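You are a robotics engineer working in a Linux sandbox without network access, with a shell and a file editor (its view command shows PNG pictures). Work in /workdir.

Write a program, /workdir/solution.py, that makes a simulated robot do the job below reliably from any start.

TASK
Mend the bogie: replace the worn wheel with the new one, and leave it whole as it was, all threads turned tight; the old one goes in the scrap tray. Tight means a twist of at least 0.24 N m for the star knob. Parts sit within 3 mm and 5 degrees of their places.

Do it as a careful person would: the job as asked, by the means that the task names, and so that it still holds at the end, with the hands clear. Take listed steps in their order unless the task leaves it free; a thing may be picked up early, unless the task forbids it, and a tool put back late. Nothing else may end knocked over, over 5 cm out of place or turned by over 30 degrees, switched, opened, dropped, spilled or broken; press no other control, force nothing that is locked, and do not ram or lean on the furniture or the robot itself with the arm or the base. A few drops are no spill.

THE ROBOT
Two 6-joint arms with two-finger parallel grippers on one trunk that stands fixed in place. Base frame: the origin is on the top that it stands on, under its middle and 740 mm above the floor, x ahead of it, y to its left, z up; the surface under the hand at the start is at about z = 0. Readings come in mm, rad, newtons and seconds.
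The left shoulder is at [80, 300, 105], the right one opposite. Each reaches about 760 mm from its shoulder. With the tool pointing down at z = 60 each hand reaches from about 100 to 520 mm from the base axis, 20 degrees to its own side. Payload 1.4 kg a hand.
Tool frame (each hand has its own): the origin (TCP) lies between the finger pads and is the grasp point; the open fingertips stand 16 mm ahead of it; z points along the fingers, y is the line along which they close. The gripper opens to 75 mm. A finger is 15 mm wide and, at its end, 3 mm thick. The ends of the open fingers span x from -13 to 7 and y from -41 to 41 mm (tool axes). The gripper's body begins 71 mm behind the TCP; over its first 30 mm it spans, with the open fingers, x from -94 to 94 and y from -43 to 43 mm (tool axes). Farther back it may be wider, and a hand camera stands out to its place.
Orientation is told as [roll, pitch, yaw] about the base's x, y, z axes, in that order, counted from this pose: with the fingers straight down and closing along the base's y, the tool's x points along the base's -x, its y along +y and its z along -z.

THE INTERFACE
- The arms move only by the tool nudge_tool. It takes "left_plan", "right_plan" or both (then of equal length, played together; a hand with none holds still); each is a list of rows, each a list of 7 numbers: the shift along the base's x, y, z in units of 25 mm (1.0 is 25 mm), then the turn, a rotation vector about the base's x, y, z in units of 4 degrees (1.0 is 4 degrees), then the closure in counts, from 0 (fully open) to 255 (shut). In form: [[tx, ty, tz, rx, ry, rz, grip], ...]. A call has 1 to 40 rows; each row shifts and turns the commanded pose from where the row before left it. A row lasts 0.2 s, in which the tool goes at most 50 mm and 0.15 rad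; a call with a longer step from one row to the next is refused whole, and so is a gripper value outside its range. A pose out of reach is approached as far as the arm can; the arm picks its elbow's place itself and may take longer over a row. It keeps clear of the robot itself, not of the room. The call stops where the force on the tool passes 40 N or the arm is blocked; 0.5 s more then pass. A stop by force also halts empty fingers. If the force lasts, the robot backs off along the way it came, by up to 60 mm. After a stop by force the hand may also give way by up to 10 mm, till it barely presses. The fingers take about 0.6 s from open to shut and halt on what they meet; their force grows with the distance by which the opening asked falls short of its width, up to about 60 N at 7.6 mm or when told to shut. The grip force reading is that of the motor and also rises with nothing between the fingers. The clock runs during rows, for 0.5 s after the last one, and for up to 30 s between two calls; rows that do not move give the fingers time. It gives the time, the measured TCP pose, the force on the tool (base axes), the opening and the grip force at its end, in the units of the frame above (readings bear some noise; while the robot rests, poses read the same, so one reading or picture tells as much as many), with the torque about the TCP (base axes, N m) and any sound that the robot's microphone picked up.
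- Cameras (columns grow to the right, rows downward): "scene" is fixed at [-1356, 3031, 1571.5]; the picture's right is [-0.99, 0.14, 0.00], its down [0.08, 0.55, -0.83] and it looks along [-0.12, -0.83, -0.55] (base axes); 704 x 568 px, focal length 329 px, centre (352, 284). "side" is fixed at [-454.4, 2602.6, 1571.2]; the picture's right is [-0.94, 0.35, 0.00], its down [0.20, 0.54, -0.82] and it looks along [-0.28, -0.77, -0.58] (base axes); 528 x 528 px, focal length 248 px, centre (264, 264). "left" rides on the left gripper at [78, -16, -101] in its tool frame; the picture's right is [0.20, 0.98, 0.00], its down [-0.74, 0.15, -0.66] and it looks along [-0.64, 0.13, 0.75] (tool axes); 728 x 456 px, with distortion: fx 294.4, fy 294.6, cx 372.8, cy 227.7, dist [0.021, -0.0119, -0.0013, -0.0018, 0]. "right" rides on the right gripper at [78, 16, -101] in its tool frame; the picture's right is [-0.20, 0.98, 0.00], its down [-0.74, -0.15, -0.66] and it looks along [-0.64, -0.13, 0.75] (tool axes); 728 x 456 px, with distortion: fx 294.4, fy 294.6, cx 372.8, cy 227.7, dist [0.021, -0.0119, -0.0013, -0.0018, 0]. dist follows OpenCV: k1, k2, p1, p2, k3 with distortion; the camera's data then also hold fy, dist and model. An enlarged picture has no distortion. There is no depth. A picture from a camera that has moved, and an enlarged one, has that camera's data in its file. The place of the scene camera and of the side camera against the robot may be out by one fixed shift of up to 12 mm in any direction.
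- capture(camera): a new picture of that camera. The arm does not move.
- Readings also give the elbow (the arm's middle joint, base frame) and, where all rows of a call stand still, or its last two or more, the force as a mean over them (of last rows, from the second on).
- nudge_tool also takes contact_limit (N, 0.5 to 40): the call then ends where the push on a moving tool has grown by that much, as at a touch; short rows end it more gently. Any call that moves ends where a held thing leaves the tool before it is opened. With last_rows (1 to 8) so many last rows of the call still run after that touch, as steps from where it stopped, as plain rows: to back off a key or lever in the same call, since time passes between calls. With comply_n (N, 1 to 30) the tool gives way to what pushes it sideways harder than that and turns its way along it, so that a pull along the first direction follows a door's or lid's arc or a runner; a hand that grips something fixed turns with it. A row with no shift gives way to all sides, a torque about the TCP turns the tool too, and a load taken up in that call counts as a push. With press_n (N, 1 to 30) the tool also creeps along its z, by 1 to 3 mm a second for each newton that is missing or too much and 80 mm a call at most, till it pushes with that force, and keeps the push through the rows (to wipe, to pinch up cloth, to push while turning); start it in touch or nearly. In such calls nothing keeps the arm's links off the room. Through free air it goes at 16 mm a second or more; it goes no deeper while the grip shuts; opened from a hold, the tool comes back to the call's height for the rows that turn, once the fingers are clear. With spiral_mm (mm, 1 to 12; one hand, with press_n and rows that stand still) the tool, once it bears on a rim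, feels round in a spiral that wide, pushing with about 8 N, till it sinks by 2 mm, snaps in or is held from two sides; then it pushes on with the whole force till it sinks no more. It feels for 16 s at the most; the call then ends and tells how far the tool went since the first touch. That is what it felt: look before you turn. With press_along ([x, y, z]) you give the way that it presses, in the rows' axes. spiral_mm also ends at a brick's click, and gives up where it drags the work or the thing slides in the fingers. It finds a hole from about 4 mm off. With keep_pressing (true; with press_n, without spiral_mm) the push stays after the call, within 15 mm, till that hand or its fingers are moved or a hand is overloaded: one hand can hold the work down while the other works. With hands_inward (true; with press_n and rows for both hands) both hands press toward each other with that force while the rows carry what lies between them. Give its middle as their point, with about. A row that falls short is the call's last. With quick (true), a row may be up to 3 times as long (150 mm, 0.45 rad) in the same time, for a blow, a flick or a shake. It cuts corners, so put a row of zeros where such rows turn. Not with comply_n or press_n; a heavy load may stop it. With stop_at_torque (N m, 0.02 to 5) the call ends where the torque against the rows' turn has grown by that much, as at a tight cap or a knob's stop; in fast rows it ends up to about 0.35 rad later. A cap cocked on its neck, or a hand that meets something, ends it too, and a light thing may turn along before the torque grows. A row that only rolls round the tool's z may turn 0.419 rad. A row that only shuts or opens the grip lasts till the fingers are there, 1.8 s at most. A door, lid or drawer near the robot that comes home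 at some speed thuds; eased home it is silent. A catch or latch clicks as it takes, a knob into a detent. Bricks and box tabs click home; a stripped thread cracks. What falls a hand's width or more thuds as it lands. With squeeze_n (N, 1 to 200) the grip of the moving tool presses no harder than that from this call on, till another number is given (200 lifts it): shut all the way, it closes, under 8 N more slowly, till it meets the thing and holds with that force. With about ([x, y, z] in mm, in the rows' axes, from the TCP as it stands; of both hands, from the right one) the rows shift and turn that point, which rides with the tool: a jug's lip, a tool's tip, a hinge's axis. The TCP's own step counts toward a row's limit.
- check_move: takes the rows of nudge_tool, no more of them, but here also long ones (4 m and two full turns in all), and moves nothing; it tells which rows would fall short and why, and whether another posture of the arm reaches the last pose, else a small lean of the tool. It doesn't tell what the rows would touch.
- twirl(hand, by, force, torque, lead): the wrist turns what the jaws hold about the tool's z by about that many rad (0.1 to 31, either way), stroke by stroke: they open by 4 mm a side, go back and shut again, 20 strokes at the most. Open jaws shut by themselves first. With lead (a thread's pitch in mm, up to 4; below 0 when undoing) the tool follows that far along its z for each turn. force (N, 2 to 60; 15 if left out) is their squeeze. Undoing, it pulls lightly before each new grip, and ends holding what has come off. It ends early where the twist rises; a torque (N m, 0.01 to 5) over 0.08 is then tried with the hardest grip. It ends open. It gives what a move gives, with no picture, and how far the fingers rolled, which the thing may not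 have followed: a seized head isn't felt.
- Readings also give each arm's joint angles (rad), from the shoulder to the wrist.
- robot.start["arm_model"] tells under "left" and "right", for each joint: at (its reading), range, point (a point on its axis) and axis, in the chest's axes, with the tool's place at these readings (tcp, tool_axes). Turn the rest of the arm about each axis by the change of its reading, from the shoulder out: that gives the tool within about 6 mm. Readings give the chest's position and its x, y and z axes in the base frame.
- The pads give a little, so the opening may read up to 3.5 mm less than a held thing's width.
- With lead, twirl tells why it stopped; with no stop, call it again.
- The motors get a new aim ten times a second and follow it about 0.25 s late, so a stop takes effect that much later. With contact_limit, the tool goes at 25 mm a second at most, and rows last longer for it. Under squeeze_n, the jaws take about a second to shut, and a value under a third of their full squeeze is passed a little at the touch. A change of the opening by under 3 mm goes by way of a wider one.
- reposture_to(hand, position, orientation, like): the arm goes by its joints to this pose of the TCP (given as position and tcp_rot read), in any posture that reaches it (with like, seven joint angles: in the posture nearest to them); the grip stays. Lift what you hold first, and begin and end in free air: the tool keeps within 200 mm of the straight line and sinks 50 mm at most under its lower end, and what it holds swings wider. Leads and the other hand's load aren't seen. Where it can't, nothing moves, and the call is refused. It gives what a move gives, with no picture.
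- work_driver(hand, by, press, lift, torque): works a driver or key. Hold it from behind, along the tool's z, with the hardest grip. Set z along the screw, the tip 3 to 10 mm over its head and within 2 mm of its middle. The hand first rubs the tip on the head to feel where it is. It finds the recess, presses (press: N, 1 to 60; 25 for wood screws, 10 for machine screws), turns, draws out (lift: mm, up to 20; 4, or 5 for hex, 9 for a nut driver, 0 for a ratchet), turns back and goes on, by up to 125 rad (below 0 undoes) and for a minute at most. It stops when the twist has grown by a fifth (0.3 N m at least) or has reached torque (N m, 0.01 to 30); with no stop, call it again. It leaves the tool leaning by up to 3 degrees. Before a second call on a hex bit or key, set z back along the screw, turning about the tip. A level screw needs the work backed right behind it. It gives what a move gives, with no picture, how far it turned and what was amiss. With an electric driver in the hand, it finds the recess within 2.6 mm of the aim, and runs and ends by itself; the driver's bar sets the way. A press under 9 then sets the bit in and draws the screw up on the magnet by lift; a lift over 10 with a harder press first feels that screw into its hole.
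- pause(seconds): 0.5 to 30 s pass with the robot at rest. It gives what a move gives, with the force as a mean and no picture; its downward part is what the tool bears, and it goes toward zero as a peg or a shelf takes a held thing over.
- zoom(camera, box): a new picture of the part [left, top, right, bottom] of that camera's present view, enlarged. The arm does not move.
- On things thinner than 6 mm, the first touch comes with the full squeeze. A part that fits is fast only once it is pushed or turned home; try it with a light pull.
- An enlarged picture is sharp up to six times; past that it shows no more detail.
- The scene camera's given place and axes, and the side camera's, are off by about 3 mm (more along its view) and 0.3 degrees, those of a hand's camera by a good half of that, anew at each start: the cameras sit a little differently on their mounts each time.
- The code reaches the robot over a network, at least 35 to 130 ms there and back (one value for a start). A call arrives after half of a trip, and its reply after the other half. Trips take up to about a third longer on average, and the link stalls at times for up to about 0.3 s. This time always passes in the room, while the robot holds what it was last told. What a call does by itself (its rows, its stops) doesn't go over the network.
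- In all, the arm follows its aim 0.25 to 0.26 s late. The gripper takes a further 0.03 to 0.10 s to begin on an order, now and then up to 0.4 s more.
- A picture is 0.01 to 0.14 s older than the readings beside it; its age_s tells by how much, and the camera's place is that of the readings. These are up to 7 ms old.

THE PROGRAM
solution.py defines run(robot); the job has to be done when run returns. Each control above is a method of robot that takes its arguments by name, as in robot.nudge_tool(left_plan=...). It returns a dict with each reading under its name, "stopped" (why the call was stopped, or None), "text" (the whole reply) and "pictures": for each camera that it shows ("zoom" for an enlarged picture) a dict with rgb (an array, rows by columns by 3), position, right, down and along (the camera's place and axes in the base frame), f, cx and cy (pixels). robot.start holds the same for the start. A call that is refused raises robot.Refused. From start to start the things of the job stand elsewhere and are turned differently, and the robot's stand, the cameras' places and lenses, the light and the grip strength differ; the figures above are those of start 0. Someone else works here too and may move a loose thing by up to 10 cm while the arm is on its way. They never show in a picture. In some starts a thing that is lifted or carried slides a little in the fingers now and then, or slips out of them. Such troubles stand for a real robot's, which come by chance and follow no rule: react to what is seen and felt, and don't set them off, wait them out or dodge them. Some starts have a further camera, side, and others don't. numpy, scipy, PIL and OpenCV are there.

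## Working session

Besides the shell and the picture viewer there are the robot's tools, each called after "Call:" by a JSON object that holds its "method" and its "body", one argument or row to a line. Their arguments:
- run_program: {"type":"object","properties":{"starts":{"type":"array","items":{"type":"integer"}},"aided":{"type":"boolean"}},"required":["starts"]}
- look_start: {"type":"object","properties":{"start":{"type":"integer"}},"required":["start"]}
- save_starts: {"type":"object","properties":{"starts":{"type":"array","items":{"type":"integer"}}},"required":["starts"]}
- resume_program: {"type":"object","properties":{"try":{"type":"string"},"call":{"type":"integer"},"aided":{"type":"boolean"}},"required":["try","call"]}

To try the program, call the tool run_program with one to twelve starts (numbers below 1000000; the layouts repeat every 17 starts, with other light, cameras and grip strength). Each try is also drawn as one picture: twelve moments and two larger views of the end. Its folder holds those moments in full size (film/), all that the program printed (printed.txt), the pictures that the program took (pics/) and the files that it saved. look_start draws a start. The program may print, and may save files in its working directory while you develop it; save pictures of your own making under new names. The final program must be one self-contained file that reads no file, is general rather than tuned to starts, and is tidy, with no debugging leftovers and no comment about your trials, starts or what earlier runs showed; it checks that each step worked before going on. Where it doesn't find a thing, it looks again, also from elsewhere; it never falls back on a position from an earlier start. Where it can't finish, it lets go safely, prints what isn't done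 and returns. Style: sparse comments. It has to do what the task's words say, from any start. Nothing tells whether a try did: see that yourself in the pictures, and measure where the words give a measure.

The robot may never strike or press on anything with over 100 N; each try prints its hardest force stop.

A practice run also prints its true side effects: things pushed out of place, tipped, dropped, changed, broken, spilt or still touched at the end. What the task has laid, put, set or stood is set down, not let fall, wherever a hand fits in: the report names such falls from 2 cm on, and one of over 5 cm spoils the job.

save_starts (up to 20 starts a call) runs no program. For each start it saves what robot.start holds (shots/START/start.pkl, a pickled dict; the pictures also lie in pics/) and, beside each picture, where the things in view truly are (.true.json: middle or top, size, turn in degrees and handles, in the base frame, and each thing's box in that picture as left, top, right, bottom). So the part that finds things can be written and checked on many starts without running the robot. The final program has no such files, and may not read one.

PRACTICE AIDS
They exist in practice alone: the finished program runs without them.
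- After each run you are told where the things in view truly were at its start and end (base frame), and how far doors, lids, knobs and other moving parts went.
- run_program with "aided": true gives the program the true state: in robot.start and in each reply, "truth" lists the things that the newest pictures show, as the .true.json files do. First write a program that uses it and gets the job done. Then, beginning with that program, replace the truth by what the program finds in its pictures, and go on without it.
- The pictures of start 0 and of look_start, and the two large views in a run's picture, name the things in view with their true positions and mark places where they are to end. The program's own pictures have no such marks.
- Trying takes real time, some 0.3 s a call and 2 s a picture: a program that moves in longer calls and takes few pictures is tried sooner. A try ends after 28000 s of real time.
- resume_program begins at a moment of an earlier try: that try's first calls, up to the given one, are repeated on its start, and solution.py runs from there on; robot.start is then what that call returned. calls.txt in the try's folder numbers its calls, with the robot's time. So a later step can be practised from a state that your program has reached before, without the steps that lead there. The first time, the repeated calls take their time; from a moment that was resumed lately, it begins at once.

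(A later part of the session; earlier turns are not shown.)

View /workdir/pics/m_scene.png

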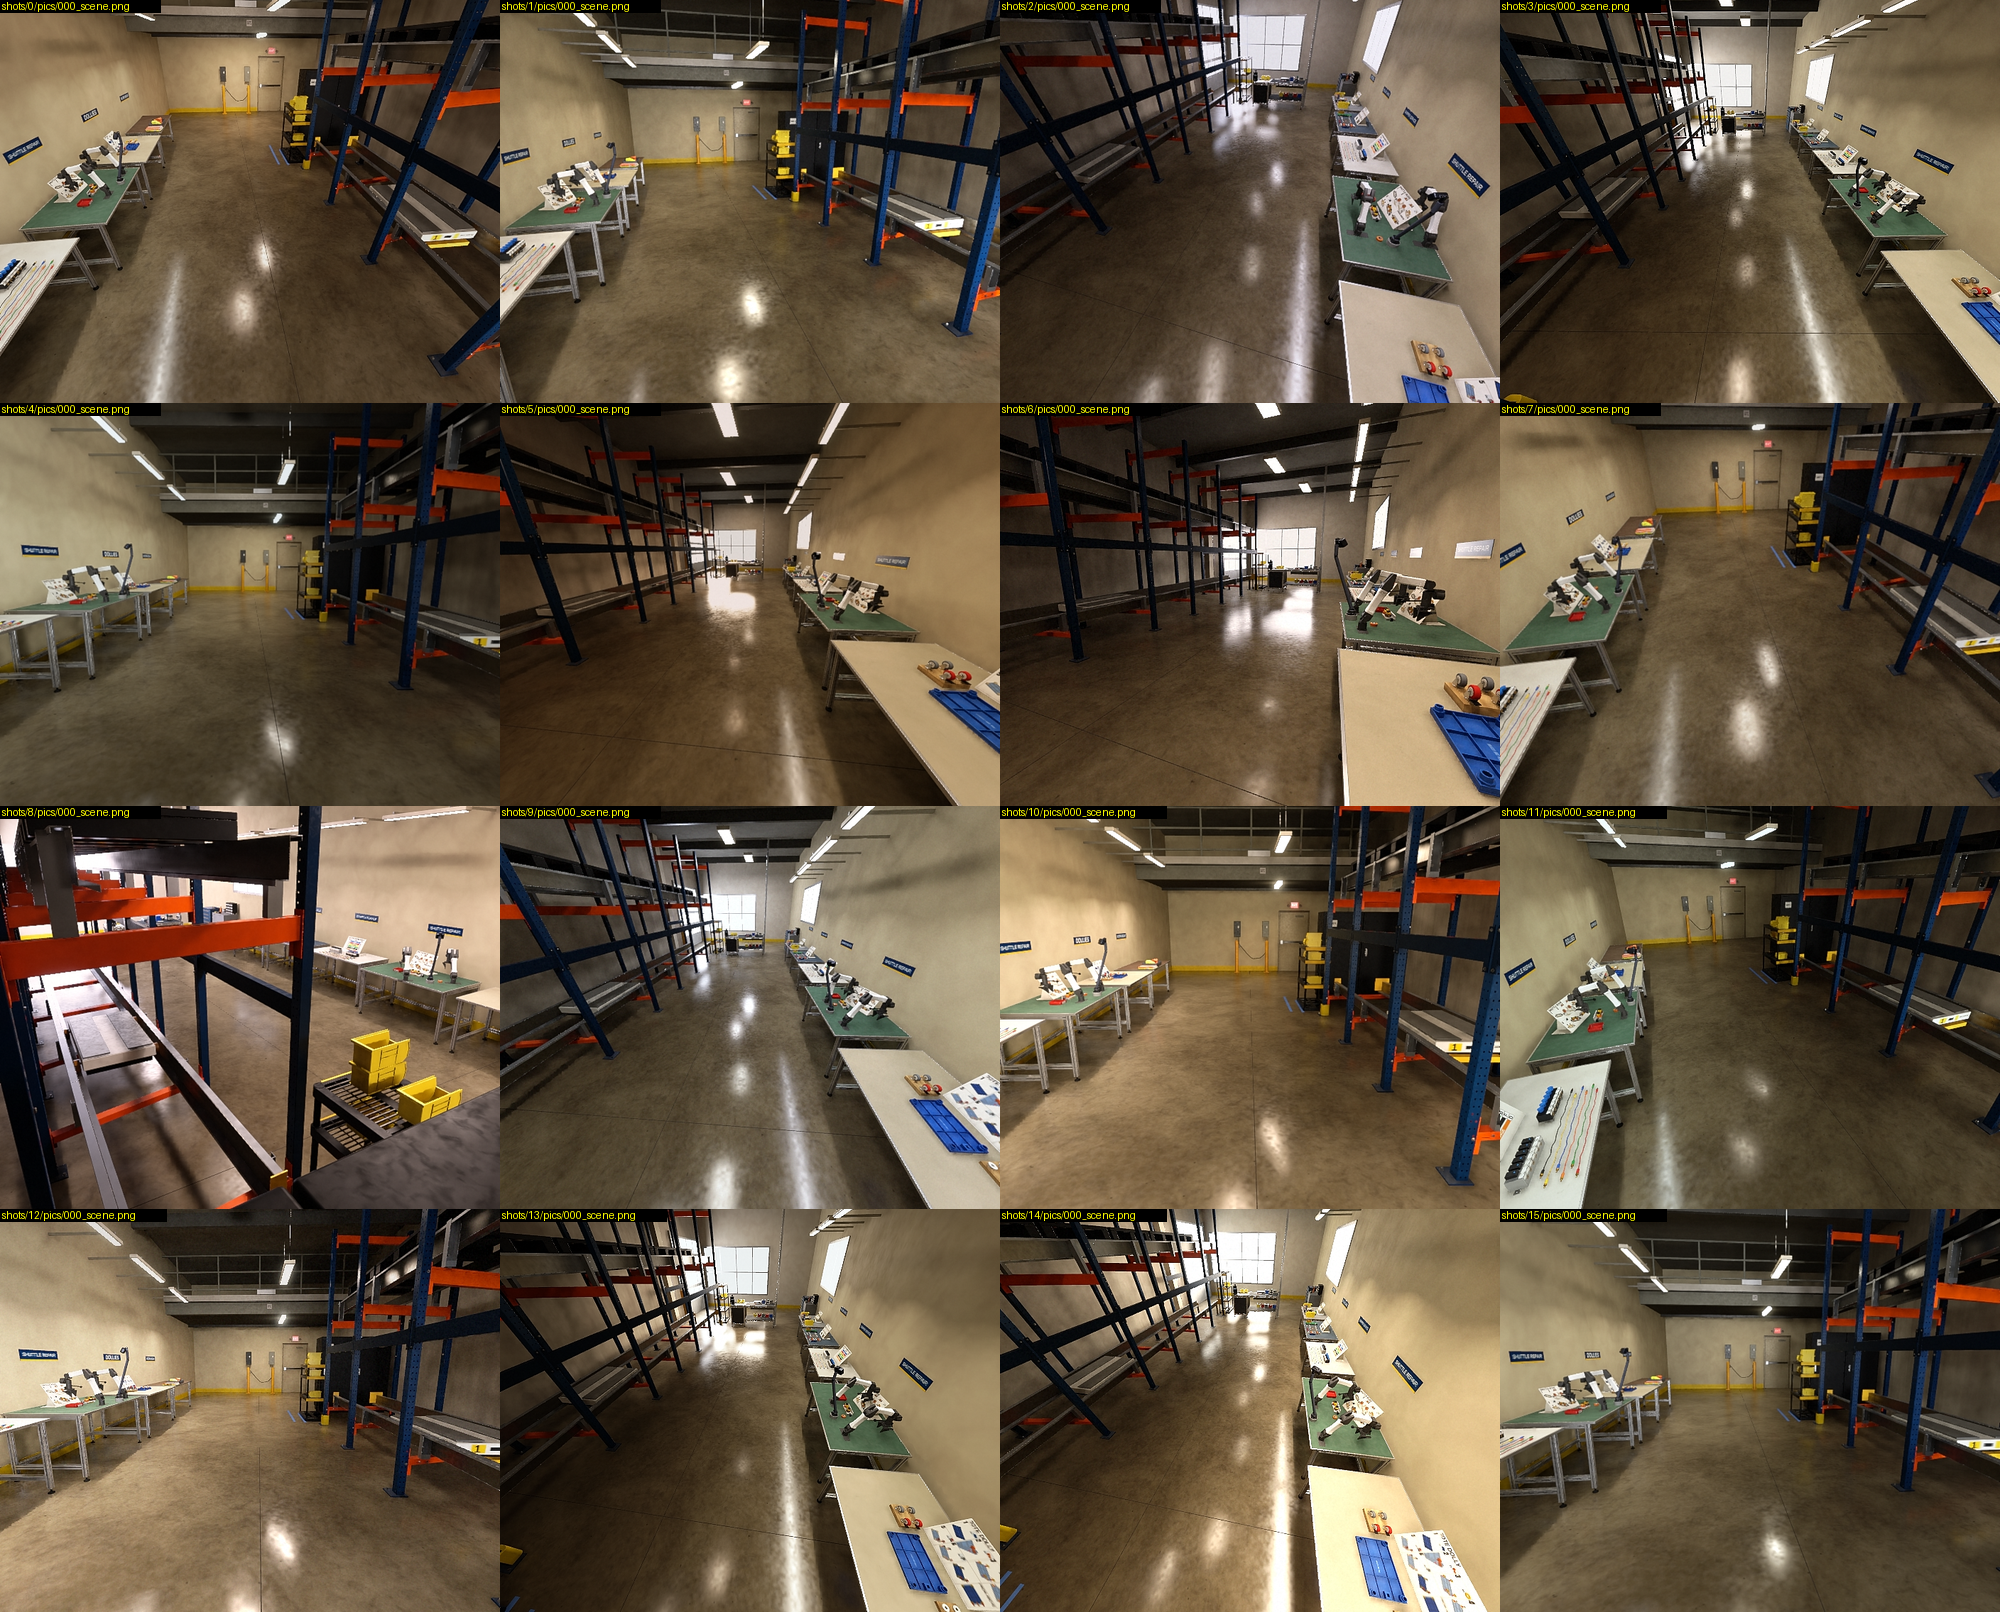

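View /workdir/pics/m_left.png

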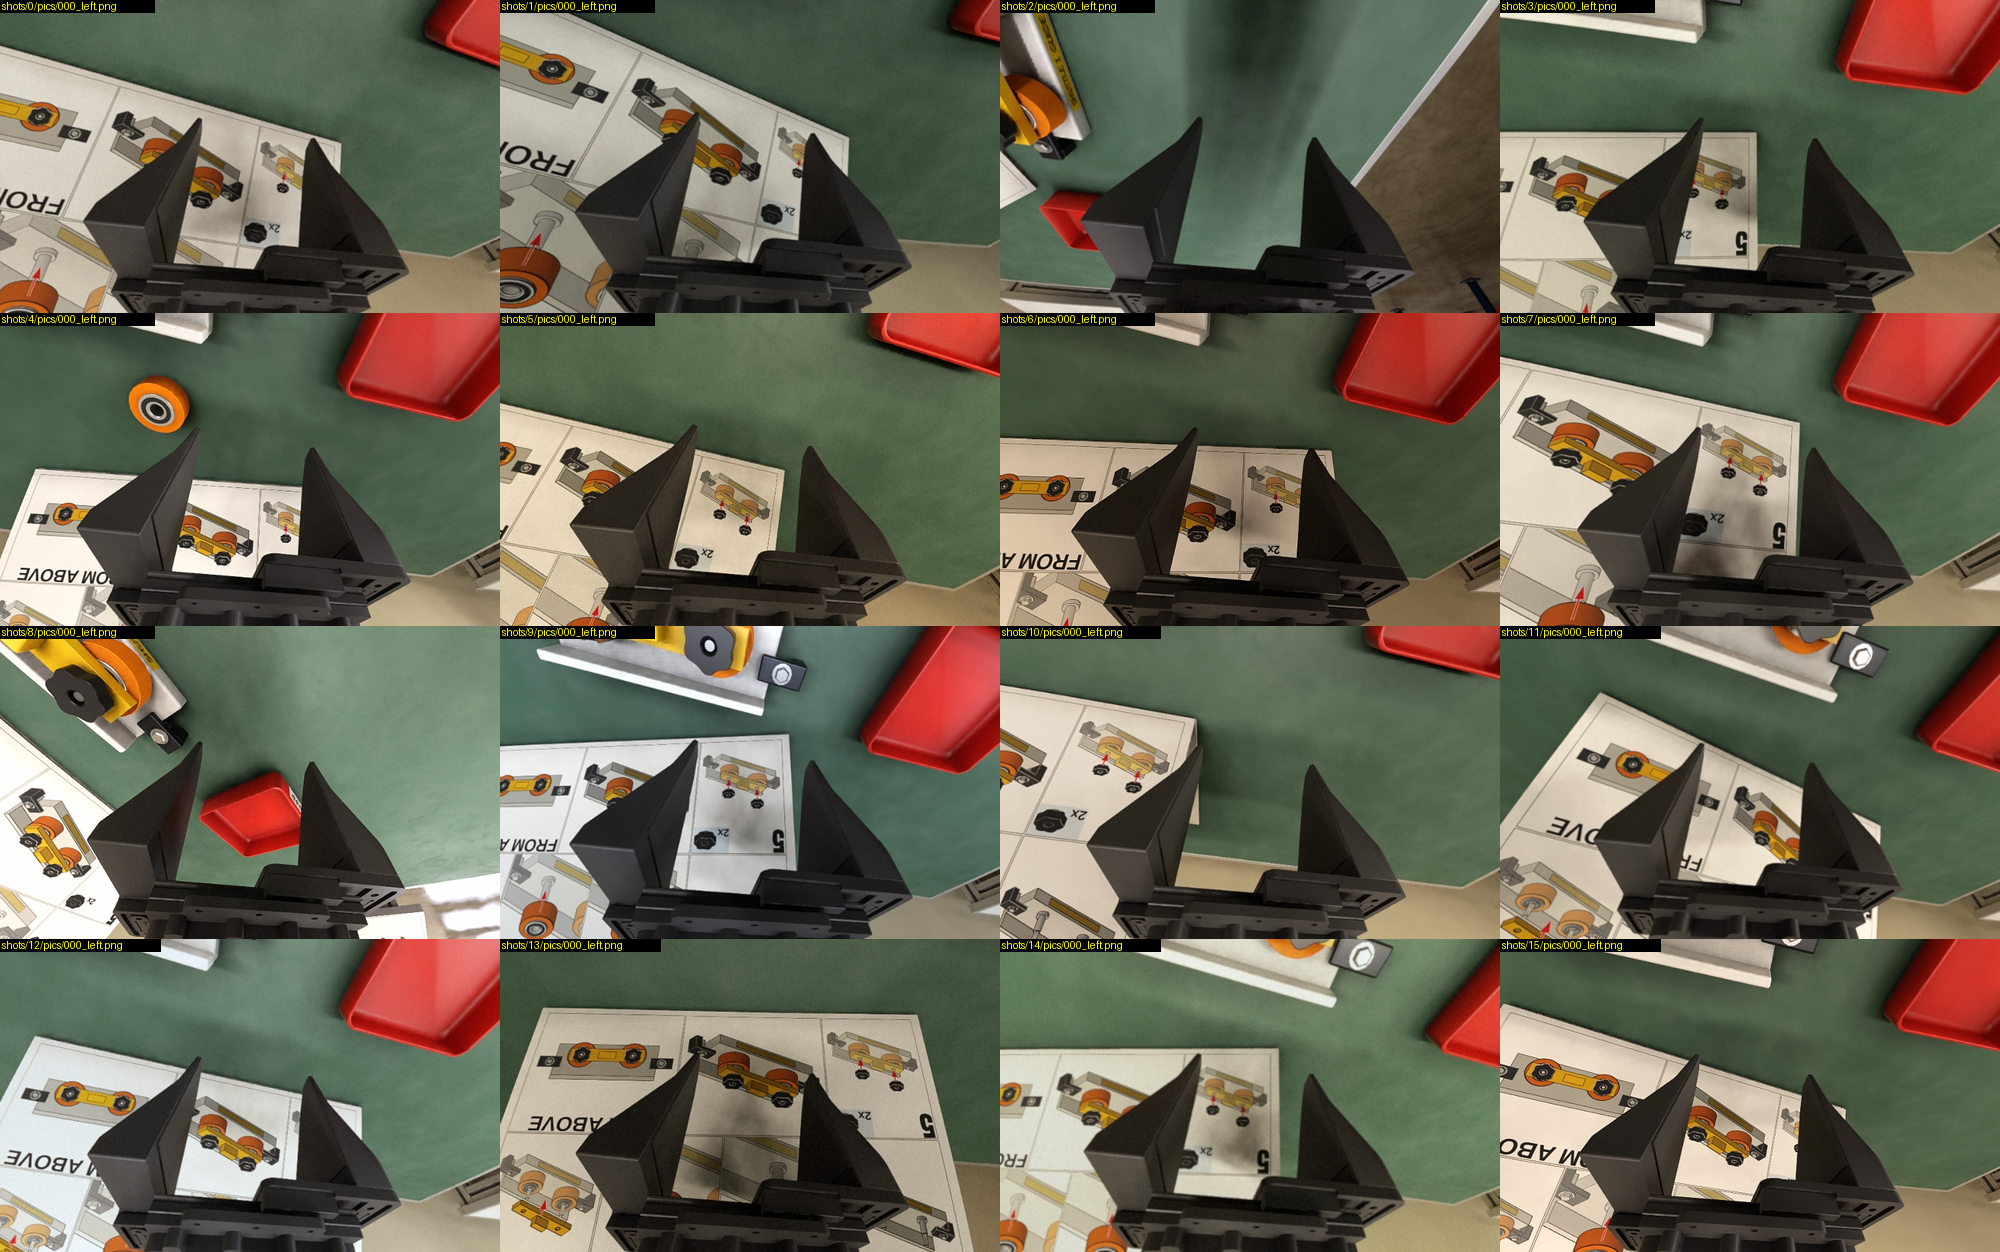

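View /workdir/pics/m_right.png

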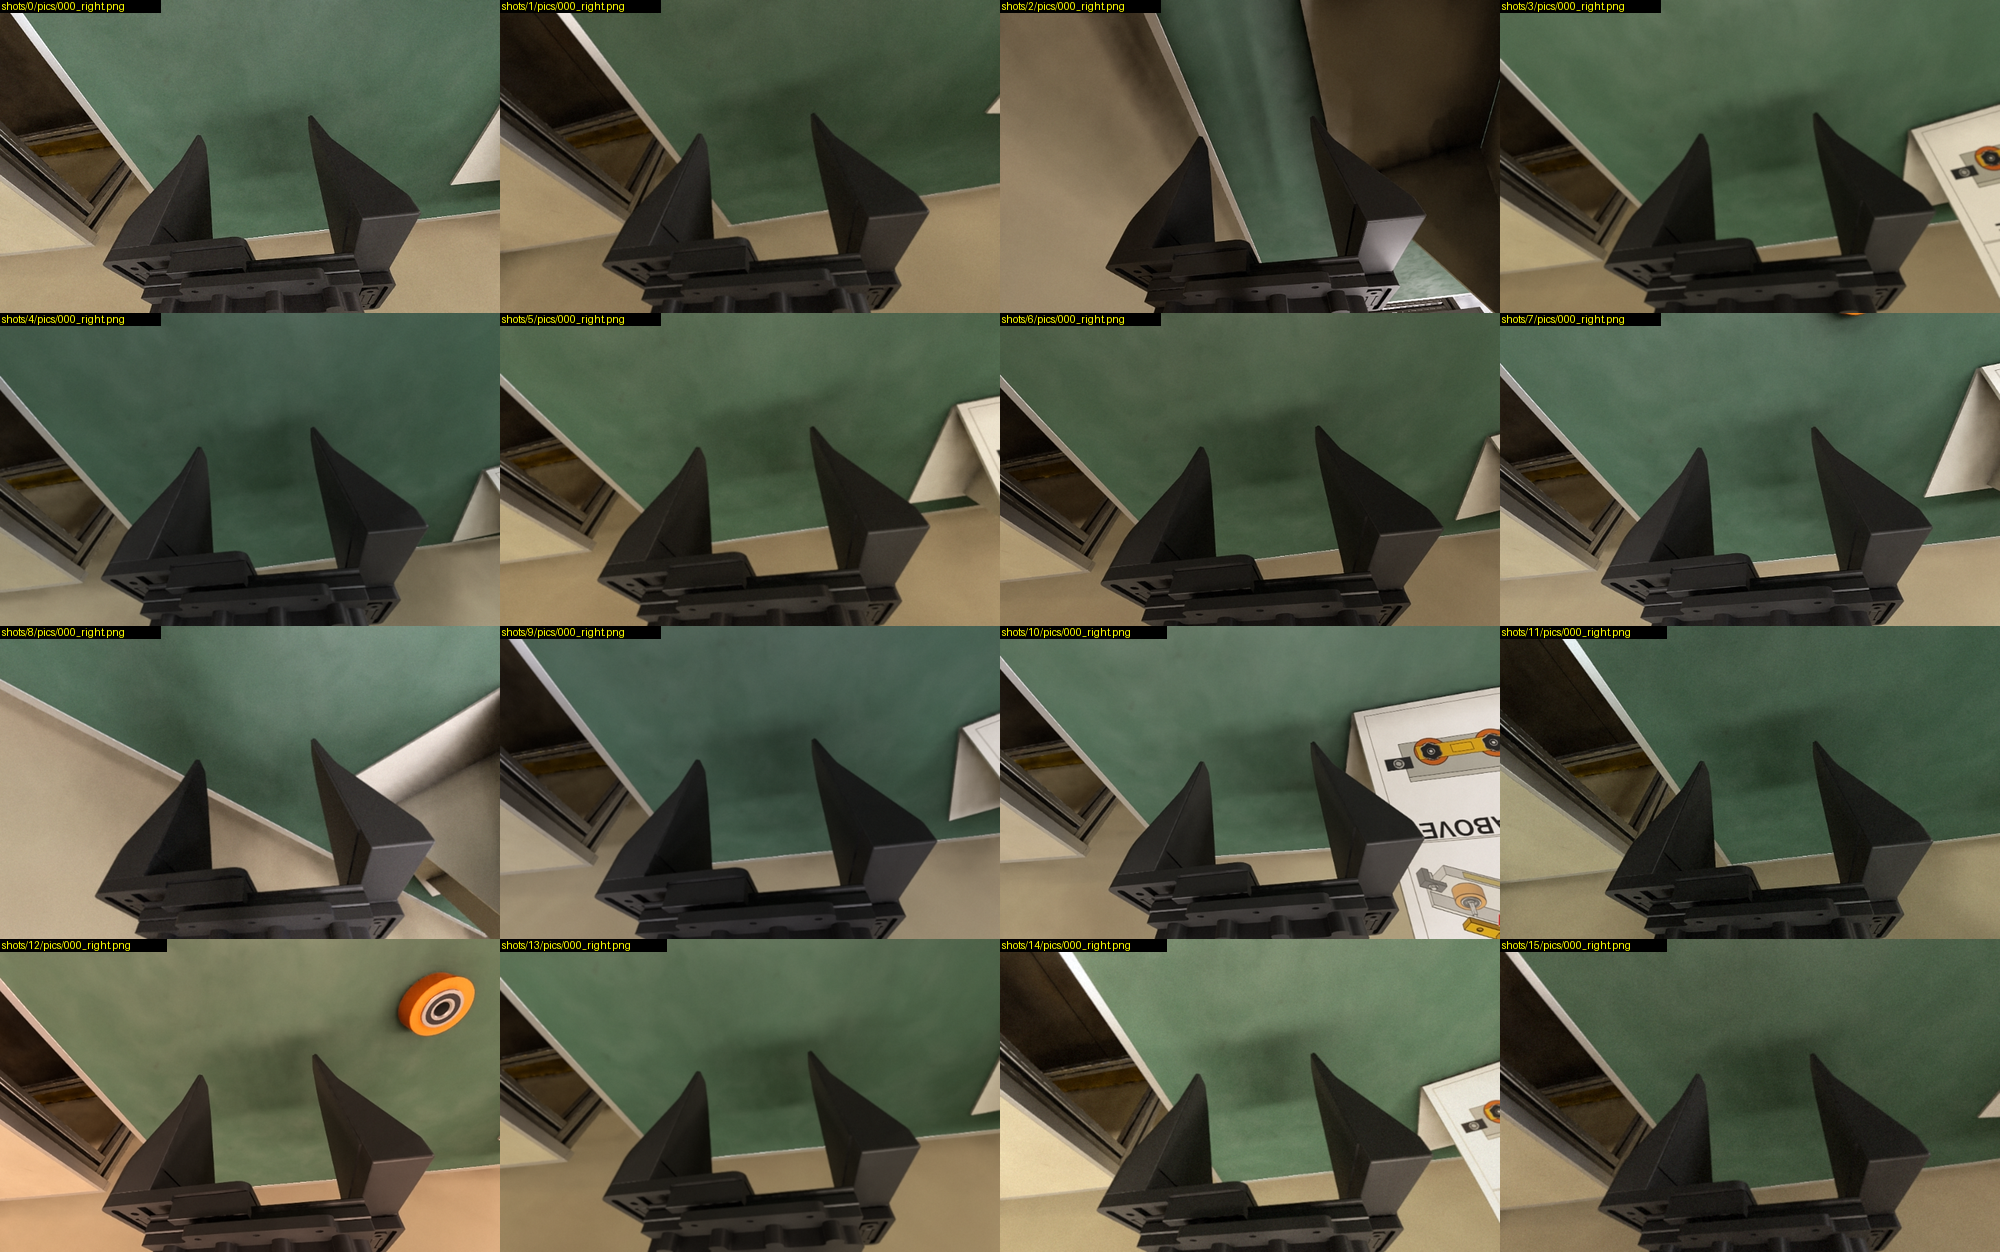

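View /workdir/pics/m_side.png

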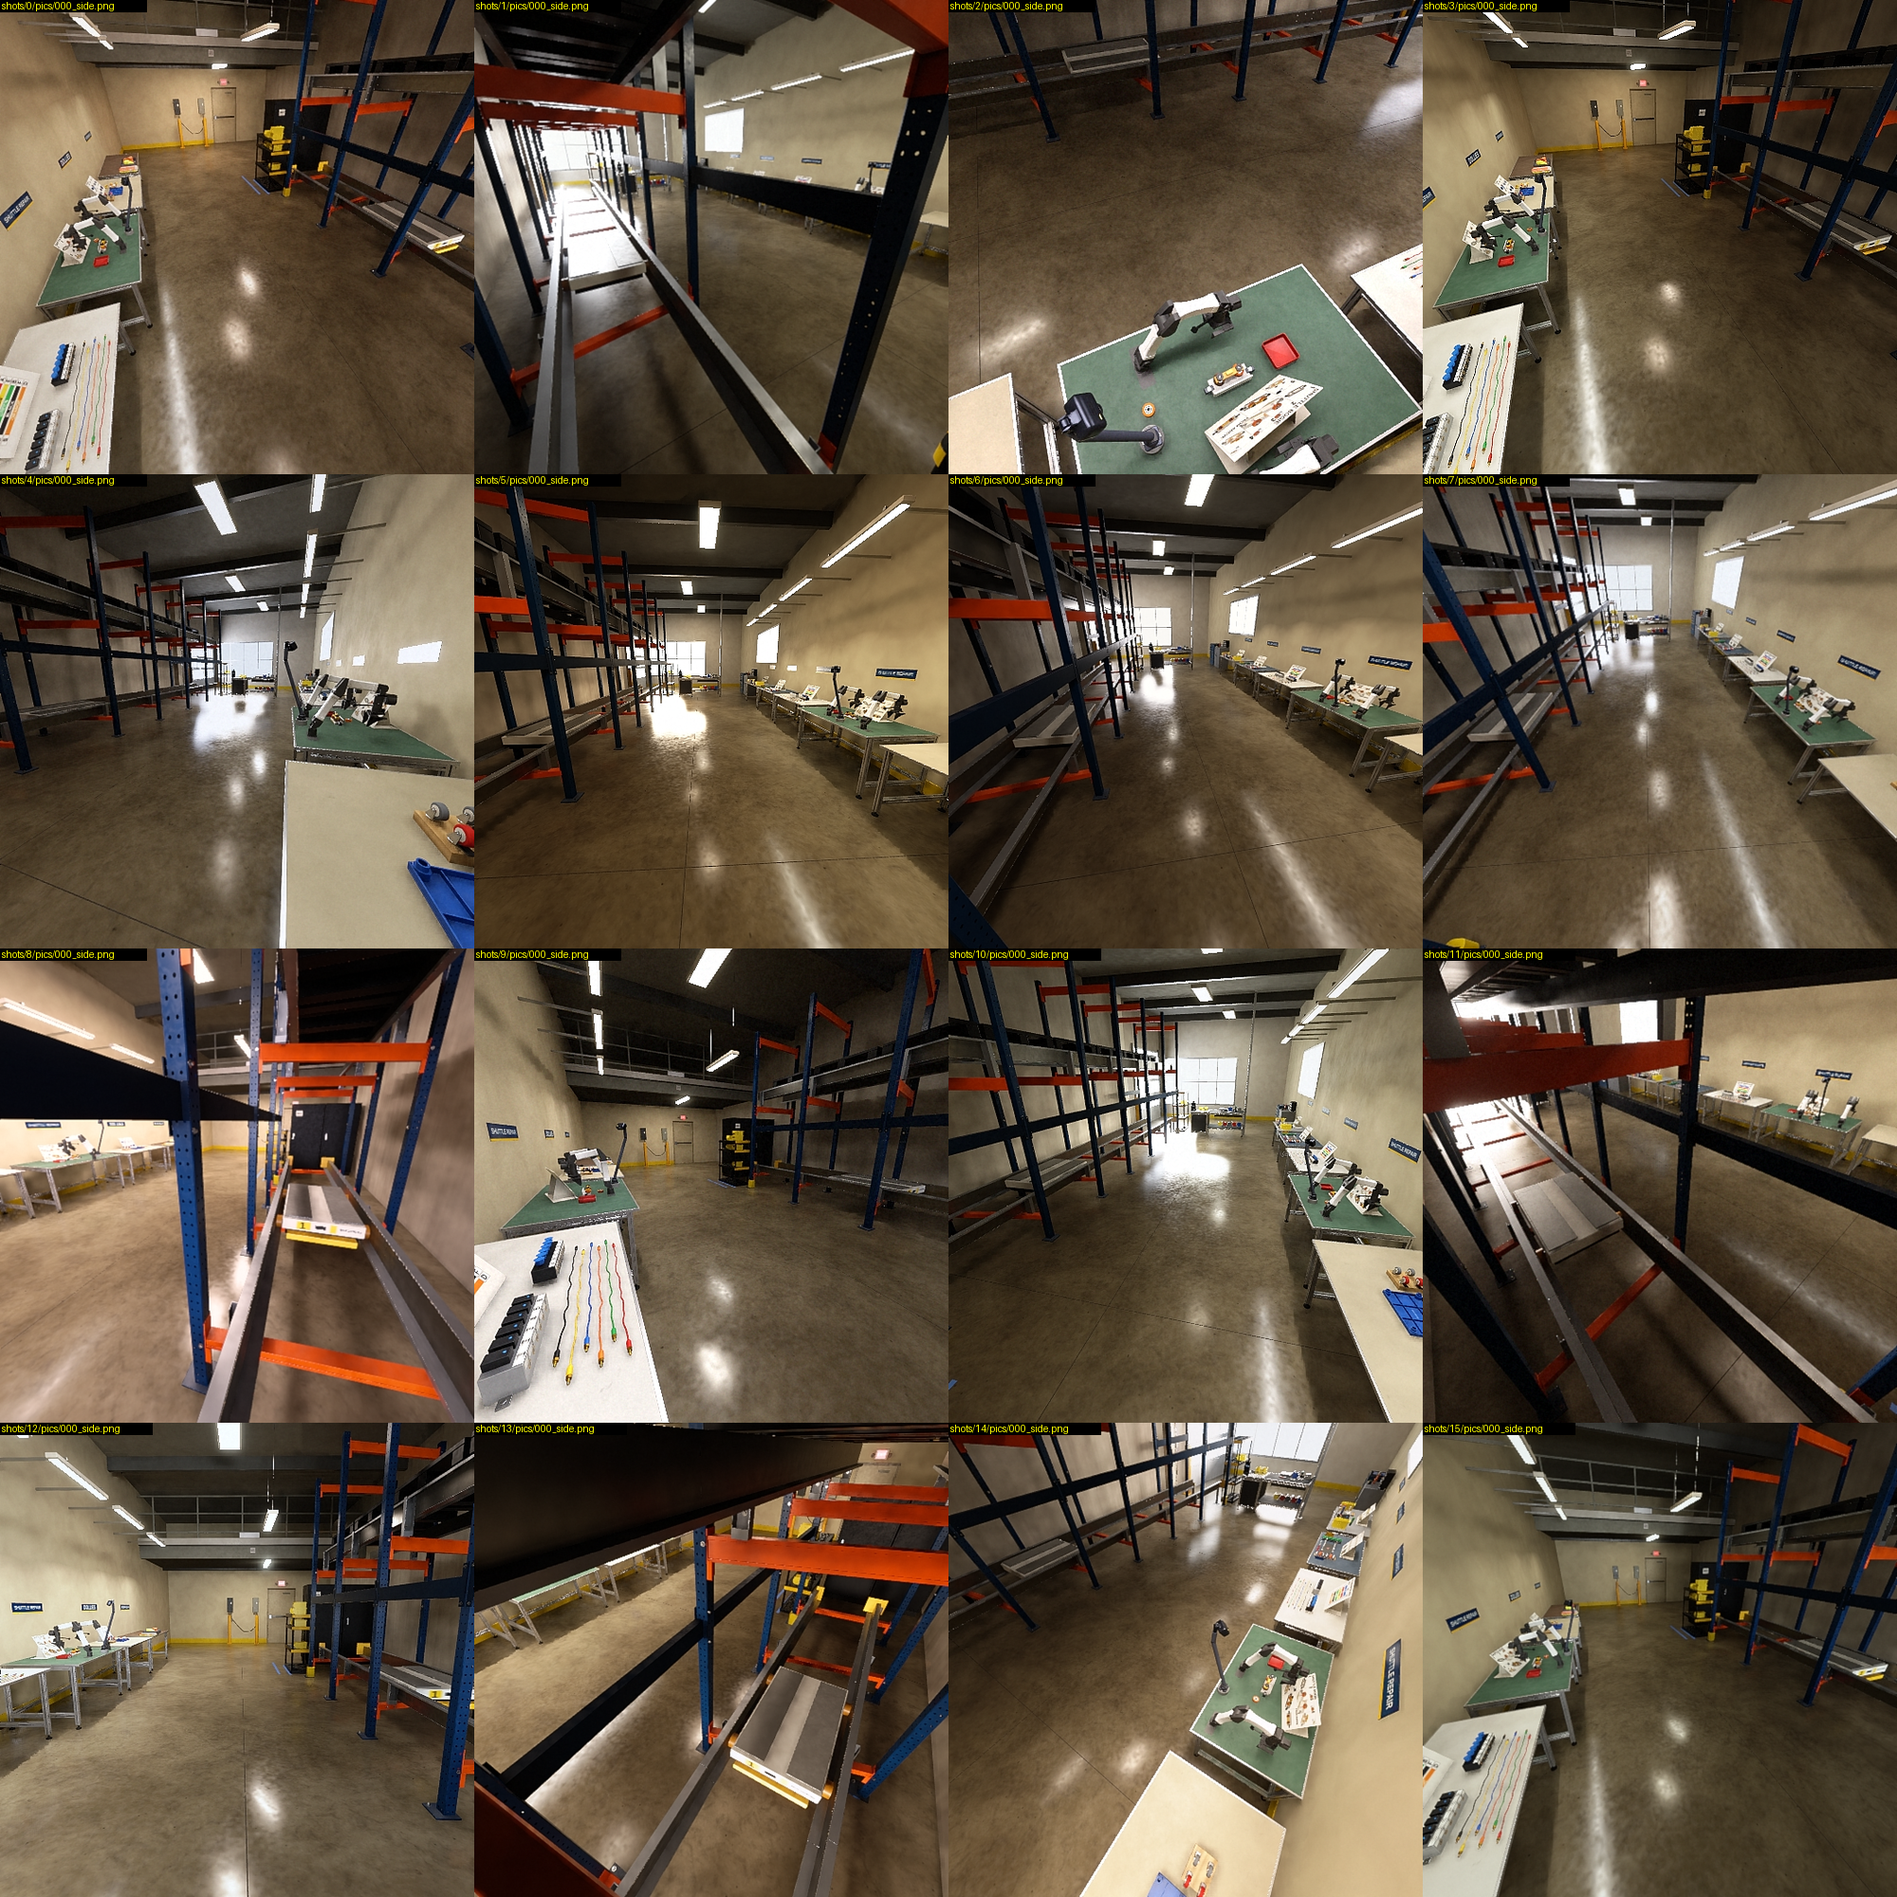

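```bash
cd /workdir; cat > dev/kin.py <<'E'
import numpy as np
from scipy.spatial.transform import Rotation as Rot
R_DOWN = np.diag([-1.0, 1.0, -1.0])
def rotv(v): return Rot.from_rotvec(v).as_matrix()
def logr(R): return Rot.from_matrix(R).as_rotvec()
def rpy(r): return Rot.from_euler('xyz', r).as_matrix() @ R_DOWN
class Kin:
    def __init__(s, start, hand):
        m = start['arm_model'][hand]
        k = [0,1,3,4,5,6]
        s.at = np.array(m['at'])[k]; s.rng = np.array(m['range'])[k]
        c = np.array(start['chest position'])
        s.pt = np.array(m['point'])[k] + c
        s.ax = np.array(m['axis'])[k]; s.ax /= np.linalg.norm(s.ax,axis=1)[:,None]
        s.tcp = np.array(m['tcp']) + c
        s.R0 = Rot.from_matrix(np.array(m['tool_axes']).T).as_matrix()
    def fk(s, q, jac=False):
        R = np.eye(3); t = np.zeros(3); A=[]; P=[]
        for i in range(6):
            A.append(R@s.ax[i]); P.append(R@s.pt[i]+t)
            Ri = rotv(s.ax[i]*(q[i]-s.at[i]))
            t = t + R@(s.pt[i]-Ri@s.pt[i]); R = R@Ri
        p = R@s.tcp+t
        if not jac: return p, R@s.R0
        A=np.array(A);P=np.array(P)
        return p, R@s.R0, np.vstack([np.cross(A,p-P).T, A.T]), P
    def ik(s, p, R, q=None):
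        q = s.at.copy() if q is None else np.array(q)
        W=np.array([1,1,1,200,200,200.])
        for _ in range(60):
            pp,RR,J,_P = s.fk(q,True)
            e = np.r_[p-pp, logr(R@RR.T)]*W
            if np.linalg.norm(e)<0.05: break
            J=J*W[:,None]
            dq=np.linalg.solve(J.T@J+25*np.eye(6),J.T@e)
            dq*=min(1,0.3/np.abs(dq).max())
            q=np.clip(q+dq,s.rng[:,0],s.rng[:,1])
        return q, np.linalg.norm(e)
E
cat > dev/t1.py <<'E'
import pickle,sys; sys.path.insert(0,'dev')
from kin import *
np.set_printoptions(precision=3,suppress=True,linewidth=160)
d=pickle.load(open('shots/0/start.pkl','rb'))
K=Kin(d,'left')
print(K.R0, rpy(d['left_tcp_rot']))
for r in (60,100,150,200,250,300,350,400,450,480,500):
    out=[]
    for yaw in (0,1.0,1.57):
        zs=[z for z in range(0,400,10) if K.ik(np.array([60+r,300,z]),rpy([0,0,yaw]))[1]<0.5]
        out.append((zs[0],zs[-1]) if zs else None)
    for pitch in (-.2,-.4):
        zs=[z for z in range(0,400,10) if K.ik(np.array([60+r,300,z]),rpy([0,pitch,0]))[1]<0.5]
        out.append((zs[0],zs[-1]) if zs else None)
    print(r,out)
E
python3 dev/t1.py
```

```text
[[-1.    -0.008 -0.008]
 [-0.008  1.    -0.013]
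 [ 0.008 -0.013 -1.   ]] [[-1.    -0.009 -0.009]
 [-0.009  1.    -0.014]
 [ 0.009 -0.014 -1.   ]]
60 [(0, 120), (0, 110), (0, 90), (0, 130), (0, 150)]
100 [(0, 150), (0, 140), (0, 120), (0, 170), (0, 200)]
150 [(0, 170), (0, 160), (0, 150), (0, 200), (0, 240)]
200 [(0, 170), (0, 170), (0, 170), (0, 210), (0, 260)]
250 [(0, 170), (0, 180), (0, 180), (0, 220), (0, 270)]
300 [(0, 160), (0, 170), (0, 170), (0, 220), (0, 270)]
350 [(0, 140), (0, 150), (0, 160), (0, 200), (0, 260)]
400 [(0, 110), (0, 120), (0, 140), (0, 180), (0, 240)]
450 [(0, 50), (0, 70), (0, 100), (0, 130), (0, 210)]
480 [None, (0, 30), (0, 60), (0, 100), (0, 180)]
500 [None, None, (0, 30), (0, 60), (0, 150)]
```

```bash
cd /workdir; cat > dev/x1.py <<'E'
import time, os, pickle
def brief(r,h='left'):
    return f"t={r['clock']} p={r[h+'_position']} r={r[h+'_tcp_rot']} F={r[h+'_ft_force']} T={r[h+'_ft_torque']} w={r[h+'_width']} g={r[h+'_gripper_force']} stop={r['stopped']}"
def run(robot):
    print(os.getcwd(), os.listdir('.'))
    r=robot.start
    print(r.get('truth'))
    cp=np.array(r['left_position']); cR=rpy(r['left_tcp_rot'])
    def go(p,e,g=0):
        nonlocal cp,cR,r
        p=np.array(p,float); R=rpy(e)
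        d=p-cp; w=logr(R@cR.T)
        n=int(max(1,np.ceil(np.linalg.norm(d)/25),np.ceil(np.linalg.norm(w)/0.12)))
        row=list(d/n/25)+list(np.degrees(w/n)/4)+[g]
        t=time.time()
        r=robot.nudge_tool(left_plan=[[float(x) for x in row]]*n)
        cp,cR=p,R
        print('go',p,e,brief(r),list(r['pictures'].keys()),round(time.time()-t,2))
    def cap():
        t=time.time()
        c=robot.capture(camera='left')
        print('cap',round(time.time()-t,2),list(c.keys()))
        return c
    go([300,290,150],[0,0,0]); print(r['text'])
    go([200,200,160],[0,0,0]); c=cap(); print(c['text']); print(c.get('truth'))
    t=time.time(); z=robot.zoom(camera='left',box=[200,0,560,225]); print(z['text'],{k:(v if k!='rgb' else v.shape) for k,v in z['pictures']['zoom'].items()},time.time()-t)
    for i in range(3):
        r=robot.nudge_tool(left_plan=[[0,0,0,0,0,0,0]]); print(brief(r))
    go([259,200,140],[0,0,0]); cap()
    robot.zoom(camera='left',box=[200,0,560,225])
    go([259,200,140],[0,0,1.5]); cap()
    robot.zoom(camera='left',box=[200,0,560,225])
    go([259,200,140],[0,0,0]); 
    go([259,200,140],[0,0,-1.57]); cap()
    robot.zoom(camera='left',box=[200,0,560,225])
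    go([259,200,160],[0,0,0]); 
    go([330,200,330],[0,-0.9,0]); cap()
    robot.zoom(camera='left',box=[100,0,640,340])
    print(robot.check_move(left_plan=[[0,0,10,0,0,0,0],[0,0,10,0,0,0,0]])['text'])
E
cat dev/kin.py dev/x1.py > solution.py
```

```text
(no output)
```

Call:
{"method": "run_program", "body": {
  "starts": [0],
  "aided": true
}}

```text
start 0: the program ran to its end; ended at 25 s after 22 calls; force stops 0; side effects: none; picture: runs/002_start0/film.png
truly, at the start (base frame, mm): scrap tray top [259.0, 480.0, 4.0], turned -90.0 degrees; leaflet middle [536.0, 202.0, 133.0], turned -93.0 degrees; scrap tray middle [259.0, 480.0, 18.0], turned -90.0 degrees
truly, at the end (base frame, mm): scrap tray top [259.0, 480.0, 4.0], turned -90.0 degrees; leaflet middle [536.0, 202.0, 133.0], turned -93.0 degrees; scrap tray middle [259.0, 480.0, 18.0], turned -90.0 degrees
59.0, 152.0, 38.0], 'size': [52.0, 52.0, 26.0], 'yaw': -90.0, 'tilt': 0, 'foot_top_z': [25.0, 51.0]}, {'name': 'scrap tray', 'top': [259.0, 480.0, 4.0], 'size': [124.0, 124.0], 'yaw': -90.0}, {'name': 'scrap tray', 'centre': [259.0, 480.0, 18.0], 'size': [130.0, 130.0, 35.0], 'yaw': -90.0, 'tilt': 0, 'foot_top_z': [0.0, 35.0]}, {'name': 'leaflet', 'centre': [536.0, 202.0, 133.0], 'size': [420.0, 193.0, 265.0], 'yaw': -93.0, 'tilt': 0, 'foot_top_z': [0.0, 265.0]}]
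2.03 times; it has an f, cx and cy of its own {'position': array([127.8, 183.6, 260.7]), 'right': array([-0.1889,  0.9818, -0.0223]), 'down': array([0.7332, 0.1561, 0.6619]), 'along': array([ 0.6533,  0.1087, -0.7493]), 'f': 598.9, 'cx': 348.3, 'cy': 458.3, 'age_s': 0.05, 'rgb': (453, 728, 3)} 0.868842601776123
t=4.7 p=[206.9, 197.4, 161.1] r=[-0.019, -0.01, -0.01] F=[2.9, 0.9, 1.7] T=[-0.02, -0.03, -0.06] w=75.0 g=0.1 stop=None
t=5.5 p=[206.8, 197.4, 161.0] r=[-0.019, -0.01, -0.01] F=[3.1, 0.1, 1.6] T=[-0.05, -0.06, -0.04] w=75.0 g=0.0 stop=None
t=6.3 p=[206.7, 197.4, 161.0] r=[-0.019, -0.01, -0.01] F=[2.3, 0.8, 0.3] T=[-0.05, -0.05, -0.03] w=75.0 g=0.1 stop=None
go [259. 200. 140.] [0, 0, 0] t=7.6 p=[249.2, 199.5, 138.7] r=[0.0, 0.028, 0.012] F=[-3.2, -0.1, -1.9] T=[0.0, 0.06, 0.05] w=75.0 g=0.1 stop=None [] 0.68
cap 0.85 ['stopped', 'text', 'taken', 'truth', 'pictures']
go [259. 200. 140.] [0, 0, 1.5] t=11.2 p=[263.3, 196.3, 142.0] r=[-0.016, 0.01, 1.45] F=[2.6, -1.9, 1.3] T=[-0.05, -0.06, -0.07] w=75.0 g=0.1 stop=None [] 1.82
cap 1.11 ['stopped', 'text', 'taken', 'truth', 'pictures']
go [259. 200. 140.] [0, 0, 0] t=14.8 p=[251.6, 202.4, 140.0] r=[0.0, 0.019, 0.045] F=[-2.5, 1.9, -1.8] T=[0.01, 0.07, 0.07] w=75.0 g=0.1 stop=None [] 1.64
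go [259. 200. 140.] [0, 0, -1.57] t=18.2 p=[259.7, 199.6, 139.9] r=[-0.01, -0.004, -1.523] F=[2.4, -1.4, 1.6] T=[0.02, 0.03, 0.02] w=75.0 g=0.0 stop=None [] 1.62
cap 1.25 ['stopped', 'text', 'taken', 'truth', 'pictures']
go [259. 200. 160.] [0, 0, 0] t=22.0 p=[256.6, 199.4, 154.6] r=[-0.003, 0.009, -0.046] F=[-2.3, -0.8, -3.6] T=[-0.03, 0.0, -0.05] w=75.0 g=0.3 stop=None [] 1.89
go [330. 200. 330.] [0, -0.9, 0] t=24.3 p=[322.6, 201.1, 317.0] r=[-0.009, -0.843, 0.01] F=[-0.9, 0.9, -1.8] T=[-0.05, 0.09, 0.05] w=75.0 g=0.1 stop=None [] 1.22
cap 1.31 ['stopped', 'text', 'taken', 'truth', 'pictures']
left hand would fall short: row 1, 2 (row 1: joint 4 at its end (1 is at the shoulder); short by 182.0 mm and 0.0 rad; no clear posture reaches the last pose from here)
```

```bash
cd /workdir; ls runs/002_start0 runs/002_start0/*/; cut -c1-900 runs/002_start0/printed.txt | head -50; cat runs/002_start0/calls.txt | cut -c1-200 | head
```

```text
runs/002_start0:
calls.txt
film
film.png
pics
printed.txt
solution.py

runs/002_start0/film/:
00_0s.png
01_0s.png
02_6s.png
03_6s.png
04_11s.png
05_11s.png
06_18s.png
07_18s.png
08_24s.png
09_24s.png
10_25s.png
11_25s.png

runs/002_start0/pics/:
000_left.json
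000_left.png
000_right.json
000_right.png
000_scene.json
000_scene.png
000_side.json
000_side.png
003_left.json
003_left.png
004_zoom.json
004_zoom.png
010_left.json
010_left.png
011_zoom.json
011_zoom.png
014_left.json
014_left.png
015_zoom.json
015_zoom.png
019_left.json
019_left.png
020_zoom.json
020_zoom.png
024_left.json
024_left.png
025_zoom.json
025_zoom.png
/workdir/runs/002_start0 ['.link', 'solution.py', 'printed.txt', 'pics']
[{'name': 'scrap tray', 'top': [259.0, 480.0, 4.0], 'size': [124.0, 124.0], 'yaw': -90.0}, {'name': 'leaflet', 'centre': [536.0, 202.0, 133.0], 'size': [420.0, 193.0, 265.0], 'yaw': -93.0, 'tilt': 0, 'foot_top_z': [0.0, 265.0]}, {'name': 'scrap tray', 'centre': [259.0, 480.0, 18.0], 'size': [130.0, 130.0, 35.0], 'yaw': -90.0, 'tilt': 0, 'foot_top_z': [0.0, 35.0]}]
go [300. 290. 150.] [0, 0, 0] t=1.7 p=[307.4, 291.4, 150.5] r=[-0.012, -0.019, -0.002] F=[2.4, 0.6, 3.2] T=[-0.01, -0.07, -0.06] w=75.0 g=0.0 stop=None [] 1.32
clock: 1.7
left_position: [307.4, 291.4, 150.5]
left_tcp_rot: [-0.012, -0.019, -0.002]
left_ft_force: [2.4, 0.6, 3.2]
left_ft_torque: [-0.01, -0.07, -0.06]
left_width: 75.0
left_gripper_force: 0.0
left_joint angles: [0.023, 0.061, 0.0, 1.66, 1.403, 1.559, 0.021]
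left_elbow: [96.1, 299.0, 369.0]
right_position: [399.0, -293.2, 121.7]
right_tcp_rot: [0.014, 0.015, -0.005]
right_ft_force: [0.4, -0.3, -0.1]
right_ft_torque: [-0.02, 0.01, 0.01]
right_width: 75.0
right_gripper_force: 0.0
right_joint angles: [0.01, 0.452, 0.0, 1.286, 1.421, 1.557, 0.016]
right_elbow: [195.0, -299.1, 343.0]
left joints allow a turn about the tool's z of: [2.094, -2.094]
chest position: [0.0, 0.2, 105.0]
chest axes: [[1.0, 0.0, 0.0], [0.0, 1.0, 0.0], [0.0, 0.0, 1.0]]
go [200. 200. 160.] [0, 0, 0] t=3.5 p=[207.9, 198.2, 160.9] r=[-0.021, -0.014, -0.033] F=[2.6, -0.3, 3.1] T=[-0.09, -0.06, -0.07] w=75.0 g=0.0 stop=None [] 1.21
cap 1.29 ['stopped', 'text', 'taken', 'truth', 'pictures']
taken
[{'name': 'wheel', 'centre': [259.0, 248.0, 38.0], 'size': [52.0, 52.0, 26.0], 'yaw': -90.0, 'tilt': 0, 'foot_top_z': [25.0, 51.0]}, {'name': 'wheel', 'centre': [358.0, 46.0, 13.0], 'size': [52.0, 52.0, 26.0], 'yaw': 29.0, 'tilt': 0, 'foot_top_z': [0.0, 26.0]}, {'name': 'wheel guard', 'centre': [259.0, 200.0, 65.0], 'size': [140.0, 26.0, 26.0], 'yaw': -90.0, 'tilt': 0, 'foot_top_z': [52.0, 78.0]}, {'name': 'star knob', 'centre': [259.0, 248.0, 70.0], 'size': [34.0, 34.0, 17.0], 'yaw': -90.0, 'tilt': 0, 'foot_top_z': [62.0, 79.0]}, {'name': 'star knob', 'centre': [259.0, 152.0, 70.0], 'size': [34.0, 34.0, 17.0], 'yaw': -90.0, 'tilt': 0, 'foot_top_z': [62.0, 79.0]}, {'name': 'worn wheel', 'centre': [259.0, 152.0, 38.0], 'size': [52.0, 52.0, 26.0], 'yaw': -90.0, 'tilt': 0, 'foot_top_z': [25.0, 51.0]}, {'name': 'scrap tray', 'top': [259.0, 480.0, 4.0], 'size': [124.0, 124.0], 'yaw': -90.0}, 
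2.03 times; it has an f, cx and cy of its own {'position': array([127.8, 183.6, 260.7]), 'right': array([-0.1889,  0.9818, -0.0223]), 'down': array([0.7332, 0.1561, 0.6619]), 'along': array([ 0.6533,  0.1087, -0.7493]), 'f': 598.9, 'cx': 348.3, 'cy': 458.3, 'age_s': 0.05, 'rgb': (453, 728, 3)} 0.868842601776123
t=4.7 p=[206.9, 197.4, 161.1] r=[-0.019, -0.01, -0.01] F=[2.9, 0.9, 1.7] T=[-0.02, -0.03, -0.06] w=75.0 g=0.1 stop=None
t=5.5 p=[206.8, 197.4, 161.0] r=[-0.019, -0.01, -0.01] F=[3.1, 0.1, 1.6] T=[-0.05, -0.06, -0.04] w=75.0 g=0.0 stop=None
t=6.3 p=[206.7, 197.4, 161.0] r=[-0.019, -0.01, -0.01] F=[2.3, 0.8, 0.3] T=[-0.05, -0.05, -0.03] w=75.0 g=0.1 stop=None
go [259. 200. 140.] [0, 0, 0] t=7.6 p=[249.2, 199.5, 138.7] r=[0.0, 0.028, 0.012] F=[-3.2, -0.1, -1.9] T=[0.0, 0.06, 0.05] w=75.0 g=0.1 stop=None [] 0.68
cap 0.85 ['stopped', 'text', 'taken', 'truth', 'pictures']
go [259. 200. 140.] [0, 0, 1.5] t=11.2 p=[263.3, 196.3, 142.0] r=[-0.016, 0.01, 1.45] F=[2.6, -1.9, 1.3] T=[-0.05, -0.06, -0.07] w=75.0 g=0.1 stop=None [] 1.82
cap 1.11 ['stopped', 'text', 'taken', 'truth', 'pictures']
go [259. 200. 140.] [0, 0, 0] t=14.8 p=[251.6, 202.4, 140.0] r=[0.0, 0.019, 0.045] F=[-2.5, 1.9, -1.8] T=[0.01, 0.07, 0.07] w=75.0 g=0.1 stop=None [] 1.64
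go [259. 200. 140.] [0, 0, -1.57] t=18.2 p=[259.7, 199.6, 139.9] r=[-0.01, -0.004, -1.523] F=[2.4, -1.4, 1.6] T=[0.02, 0.03, 0.02] w=75.0 g=0.0 stop=None [] 1.62
cap 1.25 ['stopped', 'text', 'taken', 'truth', 'pictures']
go [259. 200. 160.] [0, 0, 0] t=22.0 p=[256.6, 199.4, 154.6] r=[-0.003, 0.009, -0.046] F=[-2.3, -0.8, -3.6] T=[-0.03, 0.0, -0.05] w=75.0 g=0.3 stop=None [] 1.89
go [330. 200. 330.] [0, -0.9, 0] t=24.3 p=[322.6, 201.1, 317.0] r=[-0.009, -0.843, 0.01] F=[-0.9, 0.9, -1.8] T=[-0.05, 0.09, 0.05] w=75.0 g=0.1 stop=None [] 1.22
cap 1.31 ['stopped', 'text', 'taken', 'truth', 'pictures']
left hand would fall short: row 1, 2 (row 1: joint 4 at its end (1 is at the shoulder); short by 182.0 mm and 0.0 rad; no clear posture reaches the last pose from here)
1 1.7 s nudge_tool
2 3.5 s nudge_tool
3 3.7 s capture
4 3.8 s zoom
5 4.7 s nudge_tool
6 5.5 s nudge_tool
7 6.3 s nudge_tool
8 7.6 s nudge_tool
9 7.8 s capture
10 7.9 s zoom
```

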